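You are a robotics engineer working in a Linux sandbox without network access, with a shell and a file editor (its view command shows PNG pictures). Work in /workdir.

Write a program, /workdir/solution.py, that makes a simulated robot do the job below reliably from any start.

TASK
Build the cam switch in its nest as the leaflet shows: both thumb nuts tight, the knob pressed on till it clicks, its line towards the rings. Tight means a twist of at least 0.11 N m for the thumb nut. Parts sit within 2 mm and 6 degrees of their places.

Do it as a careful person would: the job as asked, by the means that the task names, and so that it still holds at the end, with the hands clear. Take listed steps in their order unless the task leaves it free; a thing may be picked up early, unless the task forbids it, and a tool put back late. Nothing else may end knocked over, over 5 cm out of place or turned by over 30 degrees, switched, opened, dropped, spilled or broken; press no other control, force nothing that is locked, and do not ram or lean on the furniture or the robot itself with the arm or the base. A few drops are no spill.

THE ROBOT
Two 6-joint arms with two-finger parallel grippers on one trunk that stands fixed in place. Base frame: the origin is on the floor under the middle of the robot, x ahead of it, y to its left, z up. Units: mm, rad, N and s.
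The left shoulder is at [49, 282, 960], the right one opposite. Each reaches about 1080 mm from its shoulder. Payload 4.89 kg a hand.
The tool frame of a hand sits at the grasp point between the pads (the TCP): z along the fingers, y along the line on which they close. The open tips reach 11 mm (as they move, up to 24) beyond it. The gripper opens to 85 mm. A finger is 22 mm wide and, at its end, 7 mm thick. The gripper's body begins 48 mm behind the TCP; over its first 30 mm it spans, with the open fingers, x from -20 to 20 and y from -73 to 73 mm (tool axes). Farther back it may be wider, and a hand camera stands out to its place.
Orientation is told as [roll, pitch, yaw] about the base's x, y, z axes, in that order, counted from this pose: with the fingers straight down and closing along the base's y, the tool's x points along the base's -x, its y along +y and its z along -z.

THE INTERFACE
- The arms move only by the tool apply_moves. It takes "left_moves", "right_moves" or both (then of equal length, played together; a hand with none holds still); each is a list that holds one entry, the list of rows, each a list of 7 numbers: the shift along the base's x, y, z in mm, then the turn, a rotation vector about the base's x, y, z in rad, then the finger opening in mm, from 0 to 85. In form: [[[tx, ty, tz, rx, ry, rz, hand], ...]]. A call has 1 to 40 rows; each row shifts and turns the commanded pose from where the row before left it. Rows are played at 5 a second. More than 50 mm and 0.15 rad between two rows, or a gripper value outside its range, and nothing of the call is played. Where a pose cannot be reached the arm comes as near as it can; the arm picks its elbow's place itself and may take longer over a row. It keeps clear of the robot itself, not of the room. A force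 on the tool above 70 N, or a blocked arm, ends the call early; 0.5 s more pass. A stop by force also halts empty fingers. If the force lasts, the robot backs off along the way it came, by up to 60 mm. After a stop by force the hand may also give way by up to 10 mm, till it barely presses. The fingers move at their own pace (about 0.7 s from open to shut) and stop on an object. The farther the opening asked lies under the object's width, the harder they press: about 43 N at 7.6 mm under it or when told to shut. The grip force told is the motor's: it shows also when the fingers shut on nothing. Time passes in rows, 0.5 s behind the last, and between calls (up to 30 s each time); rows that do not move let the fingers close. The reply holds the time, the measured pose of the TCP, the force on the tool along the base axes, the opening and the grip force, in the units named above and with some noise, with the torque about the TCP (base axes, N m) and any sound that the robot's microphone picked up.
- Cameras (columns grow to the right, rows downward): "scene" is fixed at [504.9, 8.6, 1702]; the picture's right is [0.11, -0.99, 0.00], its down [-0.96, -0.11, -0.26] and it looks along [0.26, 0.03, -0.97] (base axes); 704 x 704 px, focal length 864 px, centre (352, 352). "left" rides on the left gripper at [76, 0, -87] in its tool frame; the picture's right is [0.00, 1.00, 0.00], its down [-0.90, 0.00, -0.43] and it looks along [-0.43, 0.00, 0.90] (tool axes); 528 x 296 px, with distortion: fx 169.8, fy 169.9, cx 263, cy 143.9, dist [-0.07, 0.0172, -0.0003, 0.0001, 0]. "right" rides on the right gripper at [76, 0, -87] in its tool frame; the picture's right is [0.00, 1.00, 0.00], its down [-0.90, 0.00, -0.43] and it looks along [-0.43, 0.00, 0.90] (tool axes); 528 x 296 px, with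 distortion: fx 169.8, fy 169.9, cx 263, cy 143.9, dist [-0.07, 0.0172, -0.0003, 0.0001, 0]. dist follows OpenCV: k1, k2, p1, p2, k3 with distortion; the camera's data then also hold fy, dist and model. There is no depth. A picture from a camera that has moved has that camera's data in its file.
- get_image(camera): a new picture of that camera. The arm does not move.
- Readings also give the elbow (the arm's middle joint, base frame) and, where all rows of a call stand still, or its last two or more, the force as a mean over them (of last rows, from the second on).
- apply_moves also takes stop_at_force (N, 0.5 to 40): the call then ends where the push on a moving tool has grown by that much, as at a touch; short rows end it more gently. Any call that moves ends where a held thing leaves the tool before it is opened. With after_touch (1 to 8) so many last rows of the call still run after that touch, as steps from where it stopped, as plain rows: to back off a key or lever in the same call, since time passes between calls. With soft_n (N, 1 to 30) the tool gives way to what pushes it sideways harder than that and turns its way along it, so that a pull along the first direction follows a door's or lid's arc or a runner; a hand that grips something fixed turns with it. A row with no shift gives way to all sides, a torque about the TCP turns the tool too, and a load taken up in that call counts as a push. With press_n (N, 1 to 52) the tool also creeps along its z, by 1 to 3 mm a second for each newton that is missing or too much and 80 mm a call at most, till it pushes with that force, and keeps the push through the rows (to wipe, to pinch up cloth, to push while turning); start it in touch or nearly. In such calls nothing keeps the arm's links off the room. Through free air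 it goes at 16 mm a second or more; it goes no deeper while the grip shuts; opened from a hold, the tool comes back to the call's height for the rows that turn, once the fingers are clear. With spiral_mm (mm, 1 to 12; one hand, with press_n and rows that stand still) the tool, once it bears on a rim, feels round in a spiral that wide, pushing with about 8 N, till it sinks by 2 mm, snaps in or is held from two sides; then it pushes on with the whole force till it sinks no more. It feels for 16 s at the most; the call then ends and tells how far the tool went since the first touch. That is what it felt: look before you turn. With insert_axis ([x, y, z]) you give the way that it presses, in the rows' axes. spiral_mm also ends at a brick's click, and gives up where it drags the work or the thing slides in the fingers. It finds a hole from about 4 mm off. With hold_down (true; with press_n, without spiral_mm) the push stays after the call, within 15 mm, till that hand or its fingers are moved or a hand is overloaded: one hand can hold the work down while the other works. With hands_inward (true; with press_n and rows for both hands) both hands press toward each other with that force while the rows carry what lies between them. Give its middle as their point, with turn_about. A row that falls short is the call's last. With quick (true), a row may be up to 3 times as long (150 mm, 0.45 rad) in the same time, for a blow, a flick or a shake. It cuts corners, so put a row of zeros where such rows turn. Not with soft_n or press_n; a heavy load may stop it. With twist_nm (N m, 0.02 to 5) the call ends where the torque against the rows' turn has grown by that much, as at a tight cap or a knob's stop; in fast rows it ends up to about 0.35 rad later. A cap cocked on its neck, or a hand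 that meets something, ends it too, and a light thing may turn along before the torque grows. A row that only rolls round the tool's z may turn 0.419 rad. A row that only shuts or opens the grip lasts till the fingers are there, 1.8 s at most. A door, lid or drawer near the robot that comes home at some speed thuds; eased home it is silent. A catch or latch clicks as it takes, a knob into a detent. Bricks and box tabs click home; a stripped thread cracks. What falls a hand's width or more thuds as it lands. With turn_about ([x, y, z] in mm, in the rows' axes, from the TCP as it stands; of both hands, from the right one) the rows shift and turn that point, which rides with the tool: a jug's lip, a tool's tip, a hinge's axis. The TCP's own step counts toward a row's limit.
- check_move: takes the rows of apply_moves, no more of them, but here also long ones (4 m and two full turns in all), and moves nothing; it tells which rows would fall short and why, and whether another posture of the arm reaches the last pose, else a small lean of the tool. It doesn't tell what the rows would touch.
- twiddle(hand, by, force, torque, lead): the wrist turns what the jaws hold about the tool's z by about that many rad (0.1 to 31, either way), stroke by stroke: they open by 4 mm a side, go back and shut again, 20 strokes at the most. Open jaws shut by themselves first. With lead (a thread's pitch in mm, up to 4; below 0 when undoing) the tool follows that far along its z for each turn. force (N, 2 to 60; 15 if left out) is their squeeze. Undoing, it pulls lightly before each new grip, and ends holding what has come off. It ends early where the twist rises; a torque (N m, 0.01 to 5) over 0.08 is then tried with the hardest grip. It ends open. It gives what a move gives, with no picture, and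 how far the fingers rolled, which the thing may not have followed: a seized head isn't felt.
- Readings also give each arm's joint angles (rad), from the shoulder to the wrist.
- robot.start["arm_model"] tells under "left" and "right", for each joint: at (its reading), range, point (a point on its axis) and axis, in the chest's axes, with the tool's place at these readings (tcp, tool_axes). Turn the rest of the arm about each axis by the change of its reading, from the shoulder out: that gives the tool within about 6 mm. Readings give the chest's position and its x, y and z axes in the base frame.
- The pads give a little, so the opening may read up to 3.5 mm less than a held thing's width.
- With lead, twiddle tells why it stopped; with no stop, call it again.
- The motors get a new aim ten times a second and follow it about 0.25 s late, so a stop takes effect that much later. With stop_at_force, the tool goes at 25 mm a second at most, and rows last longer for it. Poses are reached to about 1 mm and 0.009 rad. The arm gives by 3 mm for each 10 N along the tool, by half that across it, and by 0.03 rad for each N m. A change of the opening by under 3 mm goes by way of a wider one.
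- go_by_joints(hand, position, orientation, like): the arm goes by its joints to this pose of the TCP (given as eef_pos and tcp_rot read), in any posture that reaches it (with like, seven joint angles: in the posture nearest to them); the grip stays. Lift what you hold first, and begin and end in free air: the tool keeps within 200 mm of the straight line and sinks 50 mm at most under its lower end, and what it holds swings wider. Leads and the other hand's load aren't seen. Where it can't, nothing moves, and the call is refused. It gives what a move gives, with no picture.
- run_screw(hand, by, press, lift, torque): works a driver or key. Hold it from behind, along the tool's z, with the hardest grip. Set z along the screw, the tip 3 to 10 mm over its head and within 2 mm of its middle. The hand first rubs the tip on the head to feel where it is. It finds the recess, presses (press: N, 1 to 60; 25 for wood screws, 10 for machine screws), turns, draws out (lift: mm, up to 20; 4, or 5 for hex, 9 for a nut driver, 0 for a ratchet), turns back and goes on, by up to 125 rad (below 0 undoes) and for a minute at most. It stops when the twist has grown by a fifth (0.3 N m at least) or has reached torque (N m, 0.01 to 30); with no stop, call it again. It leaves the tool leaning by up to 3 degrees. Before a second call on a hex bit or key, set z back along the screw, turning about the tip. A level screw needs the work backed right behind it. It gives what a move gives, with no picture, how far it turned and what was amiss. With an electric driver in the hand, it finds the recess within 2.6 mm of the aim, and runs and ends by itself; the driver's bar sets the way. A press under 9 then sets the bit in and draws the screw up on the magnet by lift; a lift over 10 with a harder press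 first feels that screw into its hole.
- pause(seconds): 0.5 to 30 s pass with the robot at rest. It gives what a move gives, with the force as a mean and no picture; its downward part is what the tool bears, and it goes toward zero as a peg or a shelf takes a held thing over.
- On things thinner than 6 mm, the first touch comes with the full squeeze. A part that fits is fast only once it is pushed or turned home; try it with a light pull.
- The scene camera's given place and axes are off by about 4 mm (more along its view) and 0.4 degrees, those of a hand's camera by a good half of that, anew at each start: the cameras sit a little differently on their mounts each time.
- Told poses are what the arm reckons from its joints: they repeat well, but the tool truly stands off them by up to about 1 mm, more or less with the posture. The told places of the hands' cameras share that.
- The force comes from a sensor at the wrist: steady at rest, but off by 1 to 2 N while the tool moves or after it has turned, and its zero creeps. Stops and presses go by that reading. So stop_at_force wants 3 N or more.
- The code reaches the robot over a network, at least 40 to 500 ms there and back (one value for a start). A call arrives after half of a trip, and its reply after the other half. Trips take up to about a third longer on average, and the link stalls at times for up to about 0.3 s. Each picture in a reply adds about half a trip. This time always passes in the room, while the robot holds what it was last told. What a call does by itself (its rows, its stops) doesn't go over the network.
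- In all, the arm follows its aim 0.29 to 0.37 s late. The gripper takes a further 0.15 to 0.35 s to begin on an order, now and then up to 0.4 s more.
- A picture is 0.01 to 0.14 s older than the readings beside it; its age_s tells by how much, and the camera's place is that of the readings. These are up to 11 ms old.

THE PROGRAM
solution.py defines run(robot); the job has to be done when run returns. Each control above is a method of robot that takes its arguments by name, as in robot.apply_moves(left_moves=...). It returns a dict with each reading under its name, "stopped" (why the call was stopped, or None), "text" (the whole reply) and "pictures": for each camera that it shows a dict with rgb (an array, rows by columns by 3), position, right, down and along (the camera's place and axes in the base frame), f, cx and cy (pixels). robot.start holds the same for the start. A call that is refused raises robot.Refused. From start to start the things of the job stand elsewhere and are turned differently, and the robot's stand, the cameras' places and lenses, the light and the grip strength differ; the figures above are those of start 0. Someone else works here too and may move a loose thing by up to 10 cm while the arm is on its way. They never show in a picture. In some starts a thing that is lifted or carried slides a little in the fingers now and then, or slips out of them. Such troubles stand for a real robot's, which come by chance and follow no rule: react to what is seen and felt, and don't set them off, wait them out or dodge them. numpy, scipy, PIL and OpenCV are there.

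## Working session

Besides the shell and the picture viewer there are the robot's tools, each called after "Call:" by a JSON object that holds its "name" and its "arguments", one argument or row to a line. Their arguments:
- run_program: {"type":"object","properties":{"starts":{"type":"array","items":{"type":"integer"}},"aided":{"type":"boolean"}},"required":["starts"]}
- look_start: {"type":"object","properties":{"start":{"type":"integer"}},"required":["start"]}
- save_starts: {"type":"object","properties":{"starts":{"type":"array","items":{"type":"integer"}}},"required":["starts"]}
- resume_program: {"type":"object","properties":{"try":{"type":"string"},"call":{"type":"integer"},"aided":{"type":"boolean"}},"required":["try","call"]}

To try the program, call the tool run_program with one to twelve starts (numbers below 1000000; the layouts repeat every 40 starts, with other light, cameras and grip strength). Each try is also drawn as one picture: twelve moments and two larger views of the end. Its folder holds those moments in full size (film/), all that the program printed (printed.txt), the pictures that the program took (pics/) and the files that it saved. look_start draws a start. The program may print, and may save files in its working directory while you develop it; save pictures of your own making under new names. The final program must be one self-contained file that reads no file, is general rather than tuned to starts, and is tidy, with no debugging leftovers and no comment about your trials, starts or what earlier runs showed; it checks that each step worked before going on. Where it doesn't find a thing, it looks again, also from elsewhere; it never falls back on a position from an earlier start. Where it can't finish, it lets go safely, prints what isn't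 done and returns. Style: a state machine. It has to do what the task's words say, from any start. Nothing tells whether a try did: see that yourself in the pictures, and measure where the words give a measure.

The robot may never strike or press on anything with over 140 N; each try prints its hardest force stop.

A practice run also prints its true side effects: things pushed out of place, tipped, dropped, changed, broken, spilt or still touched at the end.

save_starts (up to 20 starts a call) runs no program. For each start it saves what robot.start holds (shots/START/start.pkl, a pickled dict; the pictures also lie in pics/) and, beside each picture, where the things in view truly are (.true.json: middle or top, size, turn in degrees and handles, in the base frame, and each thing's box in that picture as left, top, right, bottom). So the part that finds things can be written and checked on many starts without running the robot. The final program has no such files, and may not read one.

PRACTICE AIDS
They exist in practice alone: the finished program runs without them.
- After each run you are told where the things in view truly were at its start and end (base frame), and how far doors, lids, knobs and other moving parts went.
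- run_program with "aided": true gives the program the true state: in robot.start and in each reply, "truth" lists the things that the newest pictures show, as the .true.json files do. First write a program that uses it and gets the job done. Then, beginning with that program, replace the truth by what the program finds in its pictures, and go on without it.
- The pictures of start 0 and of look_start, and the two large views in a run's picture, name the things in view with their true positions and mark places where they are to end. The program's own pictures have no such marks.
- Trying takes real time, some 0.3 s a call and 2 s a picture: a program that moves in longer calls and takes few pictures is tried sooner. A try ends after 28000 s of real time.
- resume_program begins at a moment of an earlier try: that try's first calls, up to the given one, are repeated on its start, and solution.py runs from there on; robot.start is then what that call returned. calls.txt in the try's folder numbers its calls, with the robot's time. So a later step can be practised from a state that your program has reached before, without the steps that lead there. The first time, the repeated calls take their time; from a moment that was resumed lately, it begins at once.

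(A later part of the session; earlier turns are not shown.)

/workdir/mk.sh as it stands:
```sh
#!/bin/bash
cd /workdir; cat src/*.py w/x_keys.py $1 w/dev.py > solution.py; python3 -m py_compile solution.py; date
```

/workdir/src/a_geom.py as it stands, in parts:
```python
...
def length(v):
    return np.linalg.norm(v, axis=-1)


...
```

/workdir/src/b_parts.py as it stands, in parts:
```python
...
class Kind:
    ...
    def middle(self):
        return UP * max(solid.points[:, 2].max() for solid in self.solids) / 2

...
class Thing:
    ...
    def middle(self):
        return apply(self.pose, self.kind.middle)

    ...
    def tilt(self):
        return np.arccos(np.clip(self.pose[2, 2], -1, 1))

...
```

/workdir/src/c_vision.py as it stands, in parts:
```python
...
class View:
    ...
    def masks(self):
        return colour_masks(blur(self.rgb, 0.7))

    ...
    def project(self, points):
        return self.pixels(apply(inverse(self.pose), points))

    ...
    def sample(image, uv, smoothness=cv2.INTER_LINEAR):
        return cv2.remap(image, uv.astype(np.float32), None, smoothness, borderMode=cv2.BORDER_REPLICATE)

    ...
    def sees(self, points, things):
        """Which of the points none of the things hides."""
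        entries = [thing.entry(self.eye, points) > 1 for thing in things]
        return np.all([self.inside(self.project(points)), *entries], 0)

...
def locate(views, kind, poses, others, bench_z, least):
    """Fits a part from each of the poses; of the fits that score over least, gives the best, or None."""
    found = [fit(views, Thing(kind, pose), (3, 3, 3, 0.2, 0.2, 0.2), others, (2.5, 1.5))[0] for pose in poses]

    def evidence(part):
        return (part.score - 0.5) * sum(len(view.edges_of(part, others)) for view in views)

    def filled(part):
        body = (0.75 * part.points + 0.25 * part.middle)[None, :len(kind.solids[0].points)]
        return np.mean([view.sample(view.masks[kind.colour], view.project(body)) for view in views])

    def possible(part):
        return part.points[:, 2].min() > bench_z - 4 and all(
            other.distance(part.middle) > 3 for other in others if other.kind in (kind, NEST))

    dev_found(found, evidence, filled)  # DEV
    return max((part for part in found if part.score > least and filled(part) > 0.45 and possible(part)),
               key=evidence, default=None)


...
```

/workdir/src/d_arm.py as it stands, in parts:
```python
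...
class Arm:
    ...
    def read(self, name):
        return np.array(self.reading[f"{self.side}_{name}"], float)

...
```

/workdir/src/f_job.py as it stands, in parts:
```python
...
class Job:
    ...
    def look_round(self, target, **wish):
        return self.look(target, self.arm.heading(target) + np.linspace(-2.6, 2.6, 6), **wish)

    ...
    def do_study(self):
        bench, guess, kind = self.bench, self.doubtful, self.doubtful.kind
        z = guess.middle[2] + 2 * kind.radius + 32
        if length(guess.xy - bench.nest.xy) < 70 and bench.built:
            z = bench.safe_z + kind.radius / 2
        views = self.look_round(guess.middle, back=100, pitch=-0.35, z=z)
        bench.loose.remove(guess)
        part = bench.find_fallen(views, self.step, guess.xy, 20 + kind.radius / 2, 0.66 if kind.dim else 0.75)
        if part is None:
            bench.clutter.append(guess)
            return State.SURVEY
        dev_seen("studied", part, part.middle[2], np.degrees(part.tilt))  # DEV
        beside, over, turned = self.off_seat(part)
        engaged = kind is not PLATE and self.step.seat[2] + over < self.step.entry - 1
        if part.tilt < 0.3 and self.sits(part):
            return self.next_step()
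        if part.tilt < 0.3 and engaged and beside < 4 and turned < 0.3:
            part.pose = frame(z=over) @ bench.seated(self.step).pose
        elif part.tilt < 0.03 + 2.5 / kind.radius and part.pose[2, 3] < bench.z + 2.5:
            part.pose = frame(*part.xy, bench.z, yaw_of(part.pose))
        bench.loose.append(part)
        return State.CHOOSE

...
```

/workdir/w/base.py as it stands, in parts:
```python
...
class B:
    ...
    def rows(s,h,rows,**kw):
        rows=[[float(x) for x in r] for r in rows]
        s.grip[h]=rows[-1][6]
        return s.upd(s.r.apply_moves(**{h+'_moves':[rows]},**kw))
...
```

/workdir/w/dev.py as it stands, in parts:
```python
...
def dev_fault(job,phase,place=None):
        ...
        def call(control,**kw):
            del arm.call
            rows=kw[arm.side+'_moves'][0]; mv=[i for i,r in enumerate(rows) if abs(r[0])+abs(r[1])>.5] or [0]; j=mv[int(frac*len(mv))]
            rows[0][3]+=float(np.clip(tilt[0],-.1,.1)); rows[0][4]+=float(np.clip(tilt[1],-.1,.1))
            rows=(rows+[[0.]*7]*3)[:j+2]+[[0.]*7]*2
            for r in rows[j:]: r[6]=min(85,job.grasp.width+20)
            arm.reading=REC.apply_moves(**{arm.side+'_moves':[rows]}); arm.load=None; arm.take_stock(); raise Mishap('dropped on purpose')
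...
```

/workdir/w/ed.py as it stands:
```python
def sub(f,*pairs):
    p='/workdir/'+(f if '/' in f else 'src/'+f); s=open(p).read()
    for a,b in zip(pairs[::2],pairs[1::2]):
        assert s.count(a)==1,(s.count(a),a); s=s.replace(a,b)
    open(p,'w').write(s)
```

View /workdir/pics/a.png

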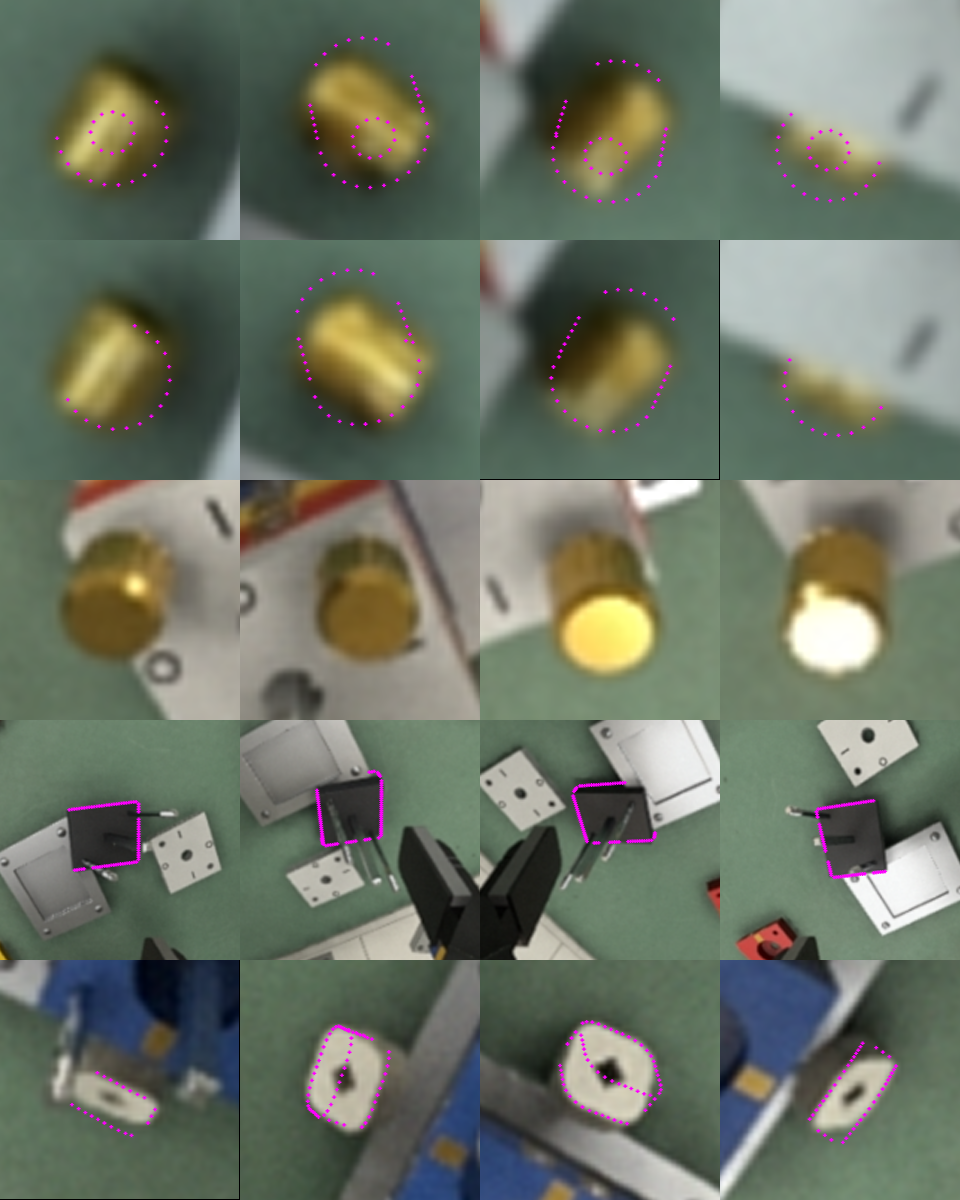

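```bash
cd /workdir && python3 - <<'EOF'
exec(open('/workdir/w/ed.py').read())
sub('c_vision.py',
'''        return np.mean([view.sample(view.masks[kind.colour], view.project(body)) for view in views])
''','''        shows = np.array([view.sees(body, others) for view in views]) + 0.01
        return np.average([view.sample(view.masks[kind.colour], view.project(body)) for view in views], weights=shows)
''','filled(part) > 0.45','filled(part) > 0.58')
sub('f_job.py','''        z = guess.middle[2] + 2 * kind.radius + 32
        if length(guess.xy - bench.nest.xy) < 70 and bench.built:
            z = bench.safe_z + kind.radius / 2
        views = self.look_round(guess.middle, back=100, pitch=-0.35, z=z)
''','''        views = self.look_round(guess.middle, back=100, pitch=-0.35, z=guess.middle[2] + 2.5 * kind.radius + 26)
''')
sub('w/dev.py','mv=[i for i,r in enumerate(rows) if abs(r[0])+abs(r[1])>.5] or [0]','mv=list(range(1,len(rows)))',
"rows[0][3]+=float(np.clip(tilt[0],-.1,.1)); rows[0][4]+=float(np.clip(tilt[1],-.1,.1))","rows.insert(1,[0.,0.,0.,*np.clip(tilt,-.1,.1).tolist(),0.,0.]); j+=1")
EOF
(python3 w/t3.py 'runs/012_start*' knob > w/o1.txt 2>&1 &  python3 w/t3.py 'runs/012_start*' dial > w/o2.txt 2>&1;  python3 w/t3.py 'runs/011_start1*' cam >> w/o2.txt 2>&1; wait); cat w/o1.txt w/o2.txt | grep -v ^ok | cut -c1-210; cat w/o1.txt w/o2.txt | grep -c ^ok; python3 w/t_scene.py | grep stretch
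```

```text
BAD _start0 W 725 knob true ([527.0, 295.0, 11.0], 115) -> ([298.1, -293.4, 734.9], 95, 0.64) ['95/0.64/16/0.79', '82/0.58/9/0.51', '82/0.58/9/0.51'] 4.0s
BAD _start0 W 789 knob true ([527.0, 295.0, 11.0], 115) -> ([295.3, -286.6, 736.4], 144, 0.62) ['33/0.80/13/0.61', '144/0.62/7/0.77', '144/0.62/7/0.77'] 3.9s
BAD _start0 W 849 knob true ([527.0, 295.0, 11.0], 115) -> ([260.2, -268.8, 740.2], 167, 0.71) ['167/0.71/15/0.83', '2/0.64/12/0.82', '10/0.56/6/0.80'] 5.9s
BAD _start14 W 622 knob true ([710.0, 27.0, 743.0], 89) -> ([2.3, 30.6, 7.6], 11, 0.8) ['11/0.80/30/0.95', '83/0.62/23/0.90', '171/0.66/9/0.89'] 4.9s
BAD _start14 W 632 knob true ([710.0, 27.0, 743.0], 89) -> ([-1.4, 1.5, 0.9], 114, 0.64) ['114/0.64/34/0.85', '8/0.68/18/0.97', '86/0.57/11/0.90'] 4.6s
BAD _start14 W 644 knob true ([710.0, 27.0, 743.0], 89) -> ([0.3, 31.2, 9.7], 74, 0.56) ['7/0.66/16/0.97', '74/0.56/6/0.94', '77/0.53/6/0.86'] 4.5s
BAD _start14 W 662 knob true ([707.0, 29.0, 743.0], 92) -> ([6.6, 26.6, 11.4], 52, 0.58) ['52/0.58/12/0.92', '19/0.59/9/0.97', '18/0.57/6/0.52'] 5.0s
BAD _start14 W 672 knob true ([707.0, 29.0, 743.0], 92) -> ([8.8, 24.2, 10.7], 169, 0.58) ['11/0.60/10/0.96', '169/0.58/8/0.91', '5/0.53/3/0.93'] 5.1s
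BAD _start14 W 684 knob true ([707.0, 29.0, 743.0], 92) -> ([2.7, 29.1, 6.1], 35, 0.75) ['35/0.75/22/0.98', '149/0.61/9/0.82', '157/0.68/7/0.98'] 4.4s
BAD _start14 W 694 knob true ([707.0, 29.0, 743.0], 92) -> ([3.5, 28.1, 15.6], 79, 0.57) ['4/0.66/15/0.97', '165/0.57/11/0.86', '79/0.57/6/0.95'] 4.5s
BAD _start9 W 646 knob true ([1074.0, -85.0, 11.0], 115) -> ([-301.3, -10.5, 736.5], 8, 0.57) ['167/0.76/14/0.94', '167/0.76/14/0.94', '8/0.57/10/0.92'] 3.4s
BAD _start16  166 cam true ([766.0, -11.0, 757.0], 0) -> None ['177/0.41/-18/0.99', '93/0.37/-26/0.98', '93/0.37/-27/0.98'] 3.4s
BAD _start16  176 cam true ([766.0, -11.0, 757.0], 0) -> None ['113/0.34/-30/0.96', '97/0.33/-32/0.96', '97/0.33/-32/0.96'] 2.9s
BAD _start16  196 cam true ([766.0, -11.0, 757.0], 0) -> None ['153/0.41/-16/0.87', '117/0.37/-16/0.96', '164/0.38/-19/0.90'] 2.9s
BAD _start16  206 cam true ([766.0, -11.0, 757.0], 0) -> None ['143/0.12/-78/0.25', '142/0.09/-86/0.25', '143/0.12/-86/0.25'] 2.9s
BAD _start16  216 cam true ([766.0, -11.0, 757.0], 0) -> ([289.5, 253.8, 56.4], 24, 0.76) ['24/0.76/51/1.00', '24/0.76/51/1.00', '24/0.74/51/1.00'] 3.0s
BAD _start16  227 cam true ([766.0, -11.0, 757.0], 0) -> ([288.9, 254.0, 56.4], 24, 0.83) ['24/0.83/79/1.00', '156/0.79/64/1.00', '156/0.79/64/1.00'] 3.3s
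58
     left ['20l', '3', '3', '3', '15r', '3', '15r', '14l', '3', '17r', '3'] 1.7s stretch 0.944
     right ['22l', '3', '3', '2', '3', '14l', '3', '3', '3', '3', '3'] 0.5s stretch 0.888
     right ['20r', '14r', '3', '3', '3', '15l', '17r', '3', '3', '3', '3'] 1.1s stretch 0.925
     left ['20l', '3', '3', '3', '3', '3', '14l', '3', '3', '3', '3'] 1.6s stretch 0.873
     left ['20l', '2', '3', '3', '3', '3', '3', '3', '3', '3', '3'] 0.6s stretch 0.815
     left ['21l', '18l', '3', '3', '3', '2', '17r', '3', '3', '17r', '3'] 1.7s stretch 0.98
     right ['22l', '3', '3', '14l', '15r', '2', '19l', '3', '3', '3', '3'] 1.3s stretch 0.943
     left ['20l', '2', '3', '3', '3', '3', '14l', '3', '3', '14l', '15r'] 1.1s stretch 0.897
     left ['20l', '2', '3', '3', '3', '3', '15l', '15r', '3', '3', '3'] 0.8s stretch 1.005
     right ['20r', '15l', '3', '2', '3', '3', '3', '3', '3', '3', '3'] 0.5s stretch 0.874
     right ['22l', '15l', '3', '14l', '3', '3', '16r', '3', '3', '15r', '3'] 1.5s stretch 0.941
     left ['20l', '3', '3', '3', '15r', '3', '18r', '3', '3', '16r', '3'] 1.6s stretch 0.977
     right ['21r', '15l', '3', '3', '3', '14r', '3', '3', '3', '3', '3'] 0.6s stretch 0.944
     left ['24l', '3', '15r', '2', '15r', '3', '18l', '3', '3', '3', '3'] 1.5s stretch 0.977
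     left ['20l', '2', '3', '3', '3', '3', '3', '3', '3', '3', '3'] 0.5s stretch 0.802
     left ['20l', '3', '3', '2', '3', '2', '3', '3', '3', '3', '3'] 0.5s stretch 0.89
     right ['22r', '3', '3', '3', '3', '3', '3', '3', '3', '3'] 0.8s stretch 0.891
     left ['20l', '3', '3', '3', '3', '3', '15r', '3', '3', '3', '3'] 0.7s stretch 0.863
     left ['20l', '3', '3', '2', '3', '3', '15r', '3', '3', '14l', '4'] 4.2s stretch 0.895
     right ['20r', '2', '15l', '15l', '16r', '16l', '20r/6', '3', '3', '3', '3'] 3.0s stretch 1.007
```

```bash
cd /workdir && wc -l src/*.py && cat src/a_geom.py src/b_parts.py
```

```text
  136 src/a_geom.py
  142 src/b_parts.py
  333 src/c_vision.py
  157 src/d_arm.py
  259 src/e_bench.py
  420 src/f_job.py
 1447 total
"""Builds the cam switch in its nest, in the order of the leaflet.

The scene camera finds the things roughly. The hand nearer to the nest (the
builder) calibrates its camera on the nest, measures each part from close by,
fits it and looks whether it sits. A part that is out of the builder's reach,
hemmed in, tipped over or askew in the fingers is first stood on a free spot.
Units: mm, rad, N, N m.
"""
from collections import Counter
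from dataclasses import dataclass
from enum import Enum, auto
from functools import cached_property
from itertools import product

import cv2
import numpy as np
from scipy.ndimage import maximum_filter1d
from scipy.optimize import least_squares
from scipy.spatial import ConvexHull
from scipy.spatial.transform import Rotation

PI = np.pi
UP = np.array([0.0, 0.0, 1.0])
BENCH_Z = 730.0


# ---------------------------------------------------------------- geometry

def frame(x=0.0, y=0.0, z=0.0, yaw=0.0, pitch=0.0, roll=0.0):
    cy, sy, cp, sp = np.cos(yaw), np.sin(yaw), np.cos(pitch), np.sin(pitch)
    cr, sr = np.cos(roll), np.sin(roll)
    return np.array([[cy * cp, cy * sp * sr - sy * cr, cy * sp * cr + sy * sr, x],
                     [sy * cp, sy * sp * sr + cy * cr, sy * sp * cr - cy * sr, y],
                     [-sp, cp * sr, cp * cr, z],
                     [0.0, 0.0, 0.0, 1.0]])


def inverse(T):
    return np.linalg.inv(T)


def apply(T, points):
    return np.asarray(points, float) @ T[:3, :3].T + T[:3, 3]


def yaw_of(T):
    return np.arctan2(T[1, 0], T[0, 0])


def numbers_of(T):
    """The six numbers from which frame() makes T."""
    return np.r_[T[:3, 3], yaw_of(T), -np.arcsin(np.clip(T[2, 0], -1, 1)), np.arctan2(T[2, 1], T[2, 2])]


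def wrap(angle, period=2 * PI):
    return (angle + period / 2) % period - period / 2


def length(v):
    return np.linalg.norm(v, axis=-1)


def unit(v):
    return v / np.maximum(length(v), 1e-9)[..., None]


def grid(*axes):
    return np.stack(np.meshgrid(*axes), -1).reshape(-1, len(axes))


def subdivide(line, step):
    """The corners of a line, with points between them that lie at most a step apart."""
    line = np.asarray(line, float)
    return np.vstack([np.linspace(a, b, int(np.ceil(length(b - a) / step)), endpoint=False)
                      for a, b in zip(line, line[1:])] + [line[-1]])


def circle(radius, x=0.0, y=0.0, lobes=0.0):
    """An outline, anticlockwise; with lobes, that of a cam."""
    a = np.linspace(0, 2 * PI, 4 * int(max(3, 0.9 * radius)), endpoint=False)
    r = radius + lobes * np.cos(4 * a)
    return np.c_[x + r * np.cos(a), y + r * np.sin(a)]


def oblong(half_x, half_y):
    return np.array([(1.0, -1.0), (1.0, 1.0), (-1.0, 1.0), (-1.0, -1.0)]) * (half_x, half_y)


def rim(outline, z, facing=1, drop=0.0):
    """Edge points round an outline on a face that looks up (1) or down (-1), with a side face of height drop.

    An edge point is four vectors: its place, the edge's direction, and the normals of the two
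    faces that meet there, each as long as its face is wide.
    """
    cap = facing * np.ptp(outline, axis=0).mean() * UP
    corners = np.c_[outline, np.full(len(outline), z)]
    points = []
    for start, end in zip(corners, np.roll(corners, -1, 0)):
        along = unit(end - start)
        side = drop * np.cross(along, UP) if drop else cap
        places = np.linspace(start, end, max(1, int(length(end - start) / 2)) + 2)[1:-1]
        points += [(place, along, cap, side) for place in places]
    return np.array(points)


class Solid:
    """The convex hull of some points."""

    def __init__(self, points):
        self.points = np.asarray(points, float)
        faces = np.unique(ConvexHull(points).equations.round(4), axis=0)
        self.normals, self.offsets = faces[:, :3].T, faces[:, 3]

    def distance(self, points):
        """How far each point lies outside, at least."""
        return (points @ self.normals + self.offsets).max(-1)

    def entry(self, eye, points, skin=0.8):
        """Where the lines from eye (0) through the points (1) get under its skin; inf where they miss."""
        rate = (points - eye) @ self.normals + 1e-9
        at = -(eye @ self.normals + self.offsets + skin) / rate
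        near, far = np.where(rate < 0, at, -np.inf).max(-1), np.where(rate > 0, at, np.inf).min(-1)
        return np.where(near < far, near, np.inf)


class Prism(Solid):
    """A convex outline drawn up from low to high."""

    def __init__(self, outline, low, high):
        super().__init__([(x, y, z) for z in (low, high) for x, y in outline])
        sides = [(dy, -dx, 0.0) for dx, dy in np.roll(outline, -1, 0) - outline]
        uprights = [((*corner, z), UP, sides[i - 1], sides[i])
                    for i, corner in enumerate(outline) for z in np.arange(low + 2.5, high - 2, 2)]
        self.edges = np.vstack([rim(outline, high, 1, high - low), rim(outline, low, -1, high - low), uprights])


# ------------------------------------------------------------------- parts

@dataclass(frozen=True)
class Grip:
    """Two opposite faces of a part, for the pads."""
    yaw: float               # of the hand against the part
    width: float
    half_length: float
    low: float
    high: float
    true: bool = True        # it holds the part well enough to fit it

    @cached_property
    def points(self):
        return grid(np.linspace(-1, 1, 9) * self.half_length, [0], np.linspace(self.low, self.high, 9))


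@dataclass(frozen=True, eq=False)
class Kind:
    """A sort of thing, in its own frame: the origin is the middle of its foot."""
    name: str
    colour: str
    solids: tuple
    period: float            # it looks the same after this turn
    marks: tuple = ()        # edges within its top and bottom faces
    grips: tuple = ()
    grip_z: float = 0.0      # finger tips over its foot
    pins: tuple = ()         # thin, mirroring solids that pictures hardly show

    @cached_property
    def points(self):
        return np.vstack([solid.points for solid in self.solids + self.pins])

    @cached_property
    def middle(self):
        return UP * max(solid.points[:, 2].max() for solid in self.solids) / 2

    @cached_property
    def radius(self):
        return length(self.points[:, :2]).max()

    @property
    def dim(self):
        """Whether pictures show no more of it than its outline and its marks."""
        return self.colour in ("dark", "brass")

    @cached_property
    def edges(self):
        return np.vstack([solid.edges for solid in self.solids] + list(self.marks))


RODS = ((20.0, 16.0), (-20.0, -16.0))
ROD_TOP, SHAFT_TOP, THREAD_PITCH = 68.7, 72.0, 0.8
NEST_TOP, NEST_FLOOR = 12.0, 8.0


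def slab(name, colour, thickness, grip_z, **more):
    return Kind(name, colour, (Prism(oblong(28, 24), 0, thickness),), PI, grip_z=grip_z,
                grips=(Grip(0, 48, 28, 0, thickness), Grip(PI / 2, 56, 24, 0, thickness)), **more)


def holes(thickness, top_radius):
    """The marks of the holes for the rods and the shaft, on both faces."""
    return tuple(rim(outline, z, facing) for z, facing, radius in ((thickness, 1, top_radius), (0, -1, 5))
                 for outline in (circle(radius), circle(2.8, *RODS[0]), circle(2.8, *RODS[1])))


NEST = Kind("nest", "grey", (Prism(oblong(48, 36), 0, NEST_TOP),), PI)
PLATE = slab("shaft plate", "dark", 12, 5.5,
             pins=(Prism(oblong(3, 3), 12, SHAFT_TOP), *(Prism(circle(3, *rod), 12, ROD_TOP) for rod in RODS)))
BLUE, YELLOW, RED = (slab(colour + " deck", colour, 13, 2.0, marks=holes(13, 14.2))
                     for colour in ("blue", "yellow", "red"))
DIAL = slab("dial plate", "light", 9, 1.5, marks=holes(9, 5) + tuple(rim(circle(3, 0, y), 9) for y in (-20, 20)))
CAM = Kind("cam", "light", (Prism(circle(12, lobes=1), 0, 10),), PI / 2, (rim(oblong(3.3, 3.3), 10),),
           tuple(Grip(i * PI / 8, 22, 6, 0, 10) if i % 4 == 2 else Grip(i * PI / 8, 25, 2, 0, 10, False)
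                 for i in range(8)), 2.0)
NUT = Kind("thumb nut", "brass", (Prism(circle(7.45), 0, 15.5),), PI / 12, (rim(circle(3), 0, -1),),
           tuple(Grip(i * PI / 12, 14.7, 1.5, 1, 15) for i in range(12)), 5.0)
KNOB = Kind("knob", "dark", (Prism(circle(13), 0, 12), Prism(oblong(5.5, 15.8), 12, 27)), PI,
            (rim(oblong(1.2, 14), 27),),
            (Grip(PI / 2, 12, 14, 12, 27), Grip(0, 32, 4, 12, 27, False),
             *(Grip(i * PI / 12, 26, 2, 0, 12, False) for i in range(4, 9))), 17.0)

LEAFLET_HALF, LEAFLET_TOP = 210.0, 262.0
LEAFLET = Kind("leaflet", "light", (Solid([(x, y, z) for x, z in ((0, 0), (150, LEAFLET_TOP), (193, 0))
                                           for y in (-LEAFLET_HALF - 4, LEAFLET_HALF + 4)]),), 2 * PI)


@dataclass(frozen=True)
class Step:
    """A step of the leaflet: where the part's foot ends in the nest's frame, and how high it first engages."""
    kind: Kind
    seat: tuple
    entry: float


ON_RODS, ON_SHAFT = NEST_FLOOR + ROD_TOP, NEST_FLOOR + SHAFT_TOP
STEPS = (Step(PLATE, (0, 0, NEST_FLOOR), NEST_TOP),
         Step(BLUE, (0, 0, 20), ON_RODS), Step(CAM, (0, 0, 22.5), ON_SHAFT),
         Step(YELLOW, (0, 0, 33), ON_RODS), Step(CAM, (0, 0, 35.5), ON_SHAFT),
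         Step(RED, (0, 0, 46), ON_RODS), Step(CAM, (0, 0, 48.5), ON_SHAFT),
         Step(DIAL, (0, 0, 59), ON_RODS),
         Step(NUT, (*RODS[0], 68), ON_RODS), Step(NUT, (*RODS[1], 68), ON_RODS),
         Step(KNOB, (0, 0, 68.5), ON_SHAFT))


@dataclass(eq=False)
class Thing:
    kind: Kind
    pose: np.ndarray
    score: float = 1.0
    sure: bool = True        # it is known which way up it lies

    @property
    def middle(self):
        return apply(self.pose, self.kind.middle)

    @property
    def xy(self):
        return self.middle[:2]

    @property
    def points(self):
        return apply(self.pose, self.kind.points)

    @property
    def tilt(self):
        return np.arccos(np.clip(self.pose[2, 2], -1, 1))

    def nudged(self, x):
        """Its pose after the shift and the turn about its middle that the six numbers x give."""
        return frame(*(self.middle + x[:3]), *x[3:]) @ frame(*-self.middle) @ self.pose

    def distance(self, points):
        points = apply(inverse(self.pose), points)
        return np.min([solid.distance(points) for solid in self.kind.solids + self.kind.pins], 0)

    def entry(self, eye, points):
        eye, points = (apply(inverse(self.pose), p) for p in (eye, points))
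        return np.min([solid.entry(eye, points) for solid in self.kind.solids + self.kind.pins], 0)
```

```bash
cd /workdir && cat src/c_vision.py
```

```text
# ------------------------------------------------------------------ vision

def ramp(value, low, high):
    return np.clip((value - low) / (high - low), 0, 1).astype(np.float32)


def blur(image, sigma):
    return cv2.GaussianBlur(image, (0, 0), sigma)


def quarter(image):
    return cv2.resize(np.float32(image), None, fx=0.25, fy=0.25, interpolation=cv2.INTER_AREA)


def vivid(rgb):
    """Makes colour count more than shade."""
    return rgb + 1.5 * (rgb - rgb.mean(-1, keepdims=True))


def colour_masks(rgb, seen=True):
    """How far each pixel has each colour, judged against the green bench around it."""
    log = np.log(np.maximum(rgb, 0) + 4)
    tint = log[..., ::2] - log[..., 1:2]
    green = (tint[..., 0] < -0.08) & (tint[..., 1] < -0.03) & (tint.sum(-1) < -0.2) & seen
    red, blue = np.moveaxis(tint - (np.median(tint[green], 0) if green.sum() > 400 else (-0.19, -0.17)), -1, 0)
    bench = ramp(np.hypot(red, blue), 0.15, 0.08) * seen
    shade, share = quarter(log[..., 1] * (bench > 0.9)), quarter(bench > 0.9)
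    level = (blur(shade, 8) + 0.01 * shade.sum() / (share.sum() + 1)) / (blur(share, 8) + 0.01)
    bright = log[..., 1] - cv2.resize(level, rgb.shape[1::-1])
    masks = {"blue": ramp(blue - red, 0.2, 0.4), "red": ramp(red + np.minimum(blue, 0), 0.4, 0.6),
             "yellow": ramp(-blue, 0.1, 0.3)}
    grey = (1 - bench) * (1 - np.maximum.reduce(list(masks.values())))
    masks.update(bench=bench, bright=bright, grey=grey, light=grey * ramp(bright, -0.1, 0.15),
                 dark=np.maximum(grey * ramp(bright, 0.15, -0.05), ramp(bright, -0.9, -1.2) * (grey + bench)),
                 brass=np.maximum(ramp(-blue, 0.06, 0.18), 0.7 * grey * ramp(bright, 0.2, 0.4)))
    return {name: np.float32(mask * seen) for name, mask in masks.items()}


class View:
    """A picture with its camera; pose, where given, replaces the camera's told pose."""

    def __init__(self, picture, pose=None, lowest_row=np.inf):
        self.rgb = np.asarray(picture["rgb"], np.float32)
        if pose is None:
            pose = frame(*picture["position"])
            pose[:3, :3] = Rotation.from_matrix(np.c_[picture["right"], picture["down"], picture["along"]]).as_matrix()
        self.pose, self.lowest_row = pose, lowest_row
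        self.focal = np.array([picture["f"], picture.get("fy", picture["f"])], np.float32)
        self.centre = np.array([picture["cx"], picture["cy"]], np.float32) - 0.5
        self.dist = picture.get("dist", (0, 0, 0, 0, 0))

    @property
    def eye(self):
        return self.pose[:3, 3]

    @cached_property
    def masks(self):
        return colour_masks(blur(self.rgb, 0.7))

    @cached_property
    def grain(self):
        """The usual step between neighbouring pixels, which is noise."""
        steps = length(vivid(np.diff(cv2.blur(self.rgb, (1, 3)), axis=1)))
        return np.median(steps / np.sqrt(self.rgb[:, 1:].mean(-1) + 10))

    @cached_property
    def tones(self):
        return vivid(2 * np.sqrt(blur(self.rgb, 0.6) + 10))

    def pixels(self, q):
        """Pixels of points given in the camera's frame."""
        depth = np.maximum(q[..., 2], 1.0)
        x, y = q[..., 0] / depth, q[..., 1] / depth
        k1, k2, p1, p2, k3 = self.dist
        r = np.minimum(x * x + y * y, 9.0)
        s = 1 + r * (k1 + r * (k2 + r * k3))
        bent = np.stack([x * s + 2 * p1 * x * y + p2 * (r + 2 * x * x),
                         y * s + 2 * p2 * x * y + p1 * (r + 2 * y * y)], -1)
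        return np.clip(bent * self.focal + self.centre, -1e4, 1e4)

    def project(self, points):
        return self.pixels(apply(inverse(self.pose), points))

    def inside(self, uv, margin=0.0):
        size = np.array(self.rgb.shape[1::-1])
        return np.all((uv >= margin) & (uv <= size - 1 - margin), -1)

    @staticmethod
    def sample(image, uv, smoothness=cv2.INTER_LINEAR):
        return cv2.remap(image, uv.astype(np.float32), None, smoothness, borderMode=cv2.BORDER_REPLICATE)

    def trace(self, edges, poses):
        """For each pose in the camera's frame: the edge points' pixels, their normals, and which of them show."""
        poses = np.float32(poses)
        place, along, *faces = np.float32(edges).swapaxes(0, 1)[:, None] @ poses[:, :3, :3].swapaxes(1, 2)
        place = place + poses[:, None, :3, 3]
        uv = self.pixels(place)
        normal = unit(self.pixels(place + 0.3 * along) - uv)[..., ::-1] * np.float32([-1, 1])
        widths = [-self.focal[0] * (face * place).sum(-1) / (place * place).sum(-1) for face in faces]
        wide, narrow = np.maximum(*widths), np.minimum(*widths)
        level = (wide > 3) & ((narrow < 1) | (narrow > 3))
        upright = (wide * narrow < 0) & (np.abs((along * unit(place)).sum(-1)) < 0.9)
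        return uv, normal, np.where(edges[:, 1, 2] == 0, level, upright) & self.inside(uv, 6)

    def sees(self, points, things):
        """Which of the points none of the things hides."""
        entries = [thing.entry(self.eye, points) > 1 for thing in things]
        return np.all([self.inside(self.project(points)), *entries], 0)

    def edges_of(self, thing, others=()):
        """The edge points of a thing that this view should show."""
        edges = thing.kind.edges
        edges = edges[self.trace(edges, [inverse(self.pose) @ thing.pose])[2][0]]
        points = apply(thing.pose, edges[:, 0])
        entries = np.array([other.entry(self.eye, points) for other in (thing, *others)])
        shows = entries.min(0) > 1
        if thing.kind.dim:
            shows &= np.isinf(entries[0]) | np.all(edges[:, 2] == edges[:, 3], -1)
        return edges[shows]

    def match(self, edges, pose, reach):
        """Looks up to reach pixels to both sides of each edge point for the sharpest step."""
        uv, normal, _ = (a[0] for a in self.trace(edges, [pose]))
        offsets = np.arange(-reach - 0.75, reach + 0.76, 0.25)
        line = uv[:, None] + offsets[None, :, None] * normal[:, None]
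        along = normal[:, None, ::-1] * [1, -1]
        profile = vivid(sum(self.sample(self.rgb, line + a * along, cv2.INTER_CUBIC) for a in (-0.8, 0.0, 0.8)) / 3)
        step = length(profile[:, 4:] - profile[:, :-4]) / np.sqrt(np.abs(profile.mean((1, 2))) + 10)[:, None]
        offsets = offsets[3:-3]
        before, here, after = step[:, :-2], step[:, 1:-1], step[:, 2:]
        peaks = here * ((here >= before) & (here > after))
        at = np.arange(len(uv)), np.argmax(peaks * np.exp(-0.5 * (offsets / reach) ** 2), 1)
        bend = np.minimum(before[at] - 2 * here[at] + after[at], -1e-6)
        shift = offsets[at[1]] + 0.125 * np.clip((before[at] - after[at]) / bend, -1, 1)
        return uv + shift[:, None] * normal, normal, ramp(peaks[at] - 2 * self.grain, 0, 0.8)


def fit(views, thing, spread, others=(), reaches=(4, 2.5, 1.5), mount_spread=(0,) * 6):
    """Nudges a thing, and if allowed the camera on its mount, till its edges lie on those of the pictures.

    The spreads tell about how far each of the six numbers may be off. Gives the thing, scored by
    the share of its edges that the pictures bear out, and the camera's nudge.
    """
    spread = np.r_[spread, mount_spread].astype(float)
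    numbers = np.diag(spread)[:, spread > 0]
    sights = [(view, view.edges_of(thing, others)) for view in views]
    sights = [(view, edges) for view, edges in sights if len(edges) > 7]
    if not sights:
        return Thing(thing.kind, thing.pose, 0.0), frame()

    def poses(x):
        pose, mount = thing.nudged(numbers[:6] @ x), frame(*numbers[6:] @ x)
        return [inverse(view.pose @ mount) @ pose for view, _ in sights]

    def misses(x):
        uv = np.vstack([view.pixels(apply(pose, edges[:, 0])) for (view, edges), pose in zip(sights, poses(x))])
        return ((uv - found) * normal).sum(1)

    def residuals(x):
        miss, scale = misses(x), 0.2 * reach
        return np.r_[weight * np.sign(miss) * scale * np.sqrt(np.log1p((miss / scale) ** 2)), 0.4 * x]

    x = np.zeros(numbers.shape[1])
    for reach in reaches:
        matches = [view.match(edges, pose, reach) for (view, edges), pose in zip(sights, poses(x))]
        found, normal, weight = map(np.concatenate, zip(*matches))
        x = least_squares(residuals, x, max_nfev=12).x
    borne_out = (np.abs(misses(x)) < 0.8) & (weight > 0.2)
    return Thing(thing.kind, thing.nudged(numbers[:6] @ x), borne_out.mean()), frame(*numbers[6:] @ x)


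def best_of(things):
    return max(things, key=lambda thing: thing.score, default=None)


def likeness(view, kind, poses, reach):
    """From 0 to 2, how well each pose lays the kind's body on its colour and its edges near steps."""
    uv, normal, shows = view.trace(kind.edges[::1 + len(kind.edges) // 130], inverse(view.pose) @ poses)
    step = length(view.sample(view.tones, uv + reach * normal) - view.sample(view.tones, uv - reach * normal))
    body = 0.8 * uv + 0.2 * uv.mean(1, keepdims=True)
    return (np.tanh(step / 4) * shows).sum(1) / (shows.sum(1) + 3) + view.sample(view.masks[kind.colour], body).mean(1)


def likely_poses(views, kind, places, others):
    """Poses of a part that lies anyhow, its middle near one of the places, bred from random ones."""
    chance = np.random.default_rng(0)
    odds = np.ones(len(places))
    for view in views:
        column, row = np.clip(view.project(places).round().astype(int), 0, np.array(view.rgb.shape[1::-1]) - 1).T
        coloured = blur(view.masks[kind.colour], kind.radius / 4)[row, column]
        odds *= np.where(view.sees(places, others), coloured ** 2 + 1e-3, 0.3)
    for pitch, yaw in ((0, 0), (PI, 0), (PI / 2, kind.period / 2), (PI / 2, 0)):
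        middles = chance.choice(places, 1500, p=odds / odds.sum())
        turns = Rotation.from_euler("ZYZ", [(a, pitch, yaw) for a in chance.uniform(0, 2 * PI, len(middles))])
        for reach in np.geomspace(2 + kind.radius / 10, 1, 12):
            poses = np.tile(frame(), (len(middles), 1, 1))
            poses[:, :3, :3], poses[:, :3, 3] = turns.as_matrix(), middles - turns.apply(kind.middle)
            buried = sum(other.distance(middles) < (4.5 if other.kind is kind else 2) for other in others)
            score = np.mean([np.where(view.sees(middles, others), likeness(view, kind, poses, reach), 1.2)
                             for view in views], 0) - buried
            parents = np.tile(np.argsort(-score)[:24], 12)
            noise = reach * chance.normal(size=(len(parents), 6)) * (np.arange(len(parents)) // 24 / 11)[:, None]
            middles = middles[parents] + noise[:, :3]
            turns = Rotation.from_rotvec(noise[:, 3:] / (4 + kind.radius / 2)) * turns[parents]
        for flip in (frame(), frame(roll=PI), frame(pitch=PI)):
            yield poses[parents[0]] @ frame(*kind.middle) @ flip @ frame(*-kind.middle)


def locate(views, kind, poses, others, bench_z, least):
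    """Fits a part from each of the poses; of the fits that score over least, gives the best, or None."""
    found = [fit(views, Thing(kind, pose), (3, 3, 3, 0.2, 0.2, 0.2), others, (2.5, 1.5))[0] for pose in poses]

    def evidence(part):
        return (part.score - 0.5) * sum(len(view.edges_of(part, others)) for view in views)

    def filled(part):
        body = (0.75 * part.points + 0.25 * part.middle)[None, :len(kind.solids[0].points)]
        shows = np.array([view.sees(body, others) for view in views]) + 0.01
        return np.average([view.sample(view.masks[kind.colour], view.project(body)) for view in views], weights=shows)

    def possible(part):
        return part.points[:, 2].min() > bench_z - 4 and all(
            other.distance(part.middle) > 3 for other in others if other.kind in (kind, NEST))

    dev_found(found, evidence, filled)  # DEV
    return max((part for part in found if part.score > least and filled(part) > 0.58 and possible(part)),
               key=evidence, default=None)


class Chart:
    """A picture redrawn from above, one pixel a millimetre, with a mask for each colour."""
    LEVEL = 10.0

    def __init__(self, view, middle, half, bench_z):
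        self.view, self.bench_z = view, bench_z
        self.corner = np.round(np.asarray(middle, float) - half)
        x, y = np.meshgrid(*(corner + np.arange(2 * half) for corner in self.corner))
        uv = view.project(np.stack([x, y, np.full(x.shape, bench_z + self.LEVEL)], -1))
        seen = view.inside(uv) & (uv[..., 1] < view.lowest_row)
        self.masks = colour_masks(view.sample(blur(view.rgb, 0.7), uv, cv2.INTER_CUBIC), seen)
        self.free = np.uint8(seen)

    def spots(self, points):
        """Where points of the room show in the chart."""
        eye = self.view.eye
        rays = points - eye
        reach = (eye[2] - self.bench_z - self.LEVEL) / np.maximum(-rays[:, 2:], 5.0)
        return eye[:2] + reach * rays[:, :2] - self.corner

    def paint(self, image, points, value, origin=(0, 0)):
        hull = cv2.convexHull(np.int32(np.round(8 * (self.spots(points) - origin))))
        cv2.fillConvexPoly(image, hull, value, shift=3)

    def cover(self, thing):
        """Takes what a known thing hides out of the search."""
        for solid in thing.kind.solids + thing.kind.pins:
            outward = unit((solid.points - solid.points.mean(0)) * [1, 1, 0])
            self.paint(self.free, apply(thing.pose, solid.points + 2 * outward), 0)

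    def bench_outline(self):
        solid = cv2.morphologyEx(np.uint8(blur(self.masks["bench"], 2) > 0.8), cv2.MORPH_OPEN, np.ones((9, 9)))
        contours = cv2.findContours(solid, cv2.RETR_EXTERNAL, cv2.CHAIN_APPROX_SIMPLE)[0]
        if not contours:
            return None
        return cv2.convexHull(max(contours, key=cv2.contourArea))[:, 0] + self.corner

    def keep_within(self, outline):
        within = cv2.fillConvexPoly(np.zeros_like(self.free), cv2.convexHull(np.int32(outline - self.corner)), 1)
        self.free &= cv2.dilate(within, np.ones((5, 5)))

    def find_leaflet(self):
        """Finds the leaflet by its lower edge: a long border with paper behind it and bench before it."""
        paper, bench = quarter(self.masks["light"]), quarter(self.masks["bench"])
        x, y = 4.0 * np.mgrid[-64:65, -64:65][::-1]
        found = []
        for yaw in np.radians(np.arange(-50, 51, 2)):
            back, side = x * np.cos(yaw) + y * np.sin(yaw), np.abs(y * np.cos(yaw) - x * np.sin(yaw))
            sheet, front, ends = (np.float32(m) / m.sum() for m in (
                (back > 0) & (back < 24) & (side < LEAFLET_HALF), (back < 0) & (back > -24) & (side < LEAFLET_HALF),
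                (back > 0) & (back < 24) & (side > LEAFLET_HALF + 8) & (side < LEAFLET_HALF + 40)))
            score = cv2.filter2D(paper, -1, sheet - 0.2 * ends, borderType=cv2.BORDER_CONSTANT) \
                + cv2.filter2D(bench, -1, front - sheet, borderType=cv2.BORDER_CONSTANT)
            _, top, _, at = cv2.minMaxLoc(score)
            if top > 1:
                found.append(Thing(LEAFLET, frame(*(self.corner + 4 * np.array(at) + 1.5), self.bench_z, yaw), top))
        return best_of(found)

    def find(self, kind, count=1, least=0.45):
        """The best matches for upright things of one kind; each is then taken out of the search."""
        found = []
        size = 0.45 * np.sqrt(cv2.contourArea(cv2.convexHull(np.float32(kind.points[:, :2]))))
        for _ in range(count):
            mask = self.masks[kind.colour] * self.free
            inner, outer = (cv2.blur(mask, (2 * int(k * size) + 1,) * 2) for k in (0.9, 1.9))
            blobs = inner - outer
            matches = []
            for _ in range(6):
                _, top, _, at = cv2.minMaxLoc(blobs)
                if top < 0.15:
                    break
                cv2.circle(blobs, at, int(2 * size), 0, -1)
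                matches.append(self.match(kind, mask, np.array(at)))
            best = best_of(matches)
            if best is None or best.score < least:
                break
            self.cover(best)
            found.append(best)
        return found

    def match(self, kind, mask, at):
        """Turns and shifts the kind's silhouette till it fills with its colour, with none around it."""
        half, slack = int(kind.radius + 1.4 * kind.middle[2] + 8), int(4 + 0.25 * kind.radius)
        side = 2 * (half + slack) + 1
        patch, bright = (cv2.getRectSubPix(a, (side, side), at.astype(float)) for a in (mask, self.masks["bright"]))
        found = []
        for yaw in np.arange(0, kind.period - 0.01, PI / 24):
            pose = frame(*(self.corner + at), self.bench_z, yaw)
            body = np.zeros((2 * half + 1,) * 2, np.float32)
            for solid in kind.solids:
                self.paint(body, apply(pose, solid.points), 1.0, at - half)
            around = cv2.dilate(body, cv2.getStructuringElement(cv2.MORPH_ELLIPSE, (11, 11))) - body
            score = cv2.matchTemplate(patch, body / body.sum() - around / around.sum(), cv2.TM_CCORR)
            if kind is KNOB:
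                line, bar = np.zeros_like(body), np.zeros_like(body)
                self.paint(line, apply(pose, kind.marks[0][:, 0]), 1.0, at - half)
                self.paint(bar, apply(pose, kind.marks[0][:, 0] * [4, 1, 1]), 1.0, at - half)
                contrast = cv2.matchTemplate(bright, line / line.sum() - bar / bar.sum(), cv2.TM_CCORR)
                score += 0.4 * np.tanh(2 * contrast) - 0.1
            _, top, _, shift = cv2.minMaxLoc(score)
            found.append(Thing(kind, frame(*(self.corner + at + shift - slack), self.bench_z, yaw), top))
        return best_of(found)
```

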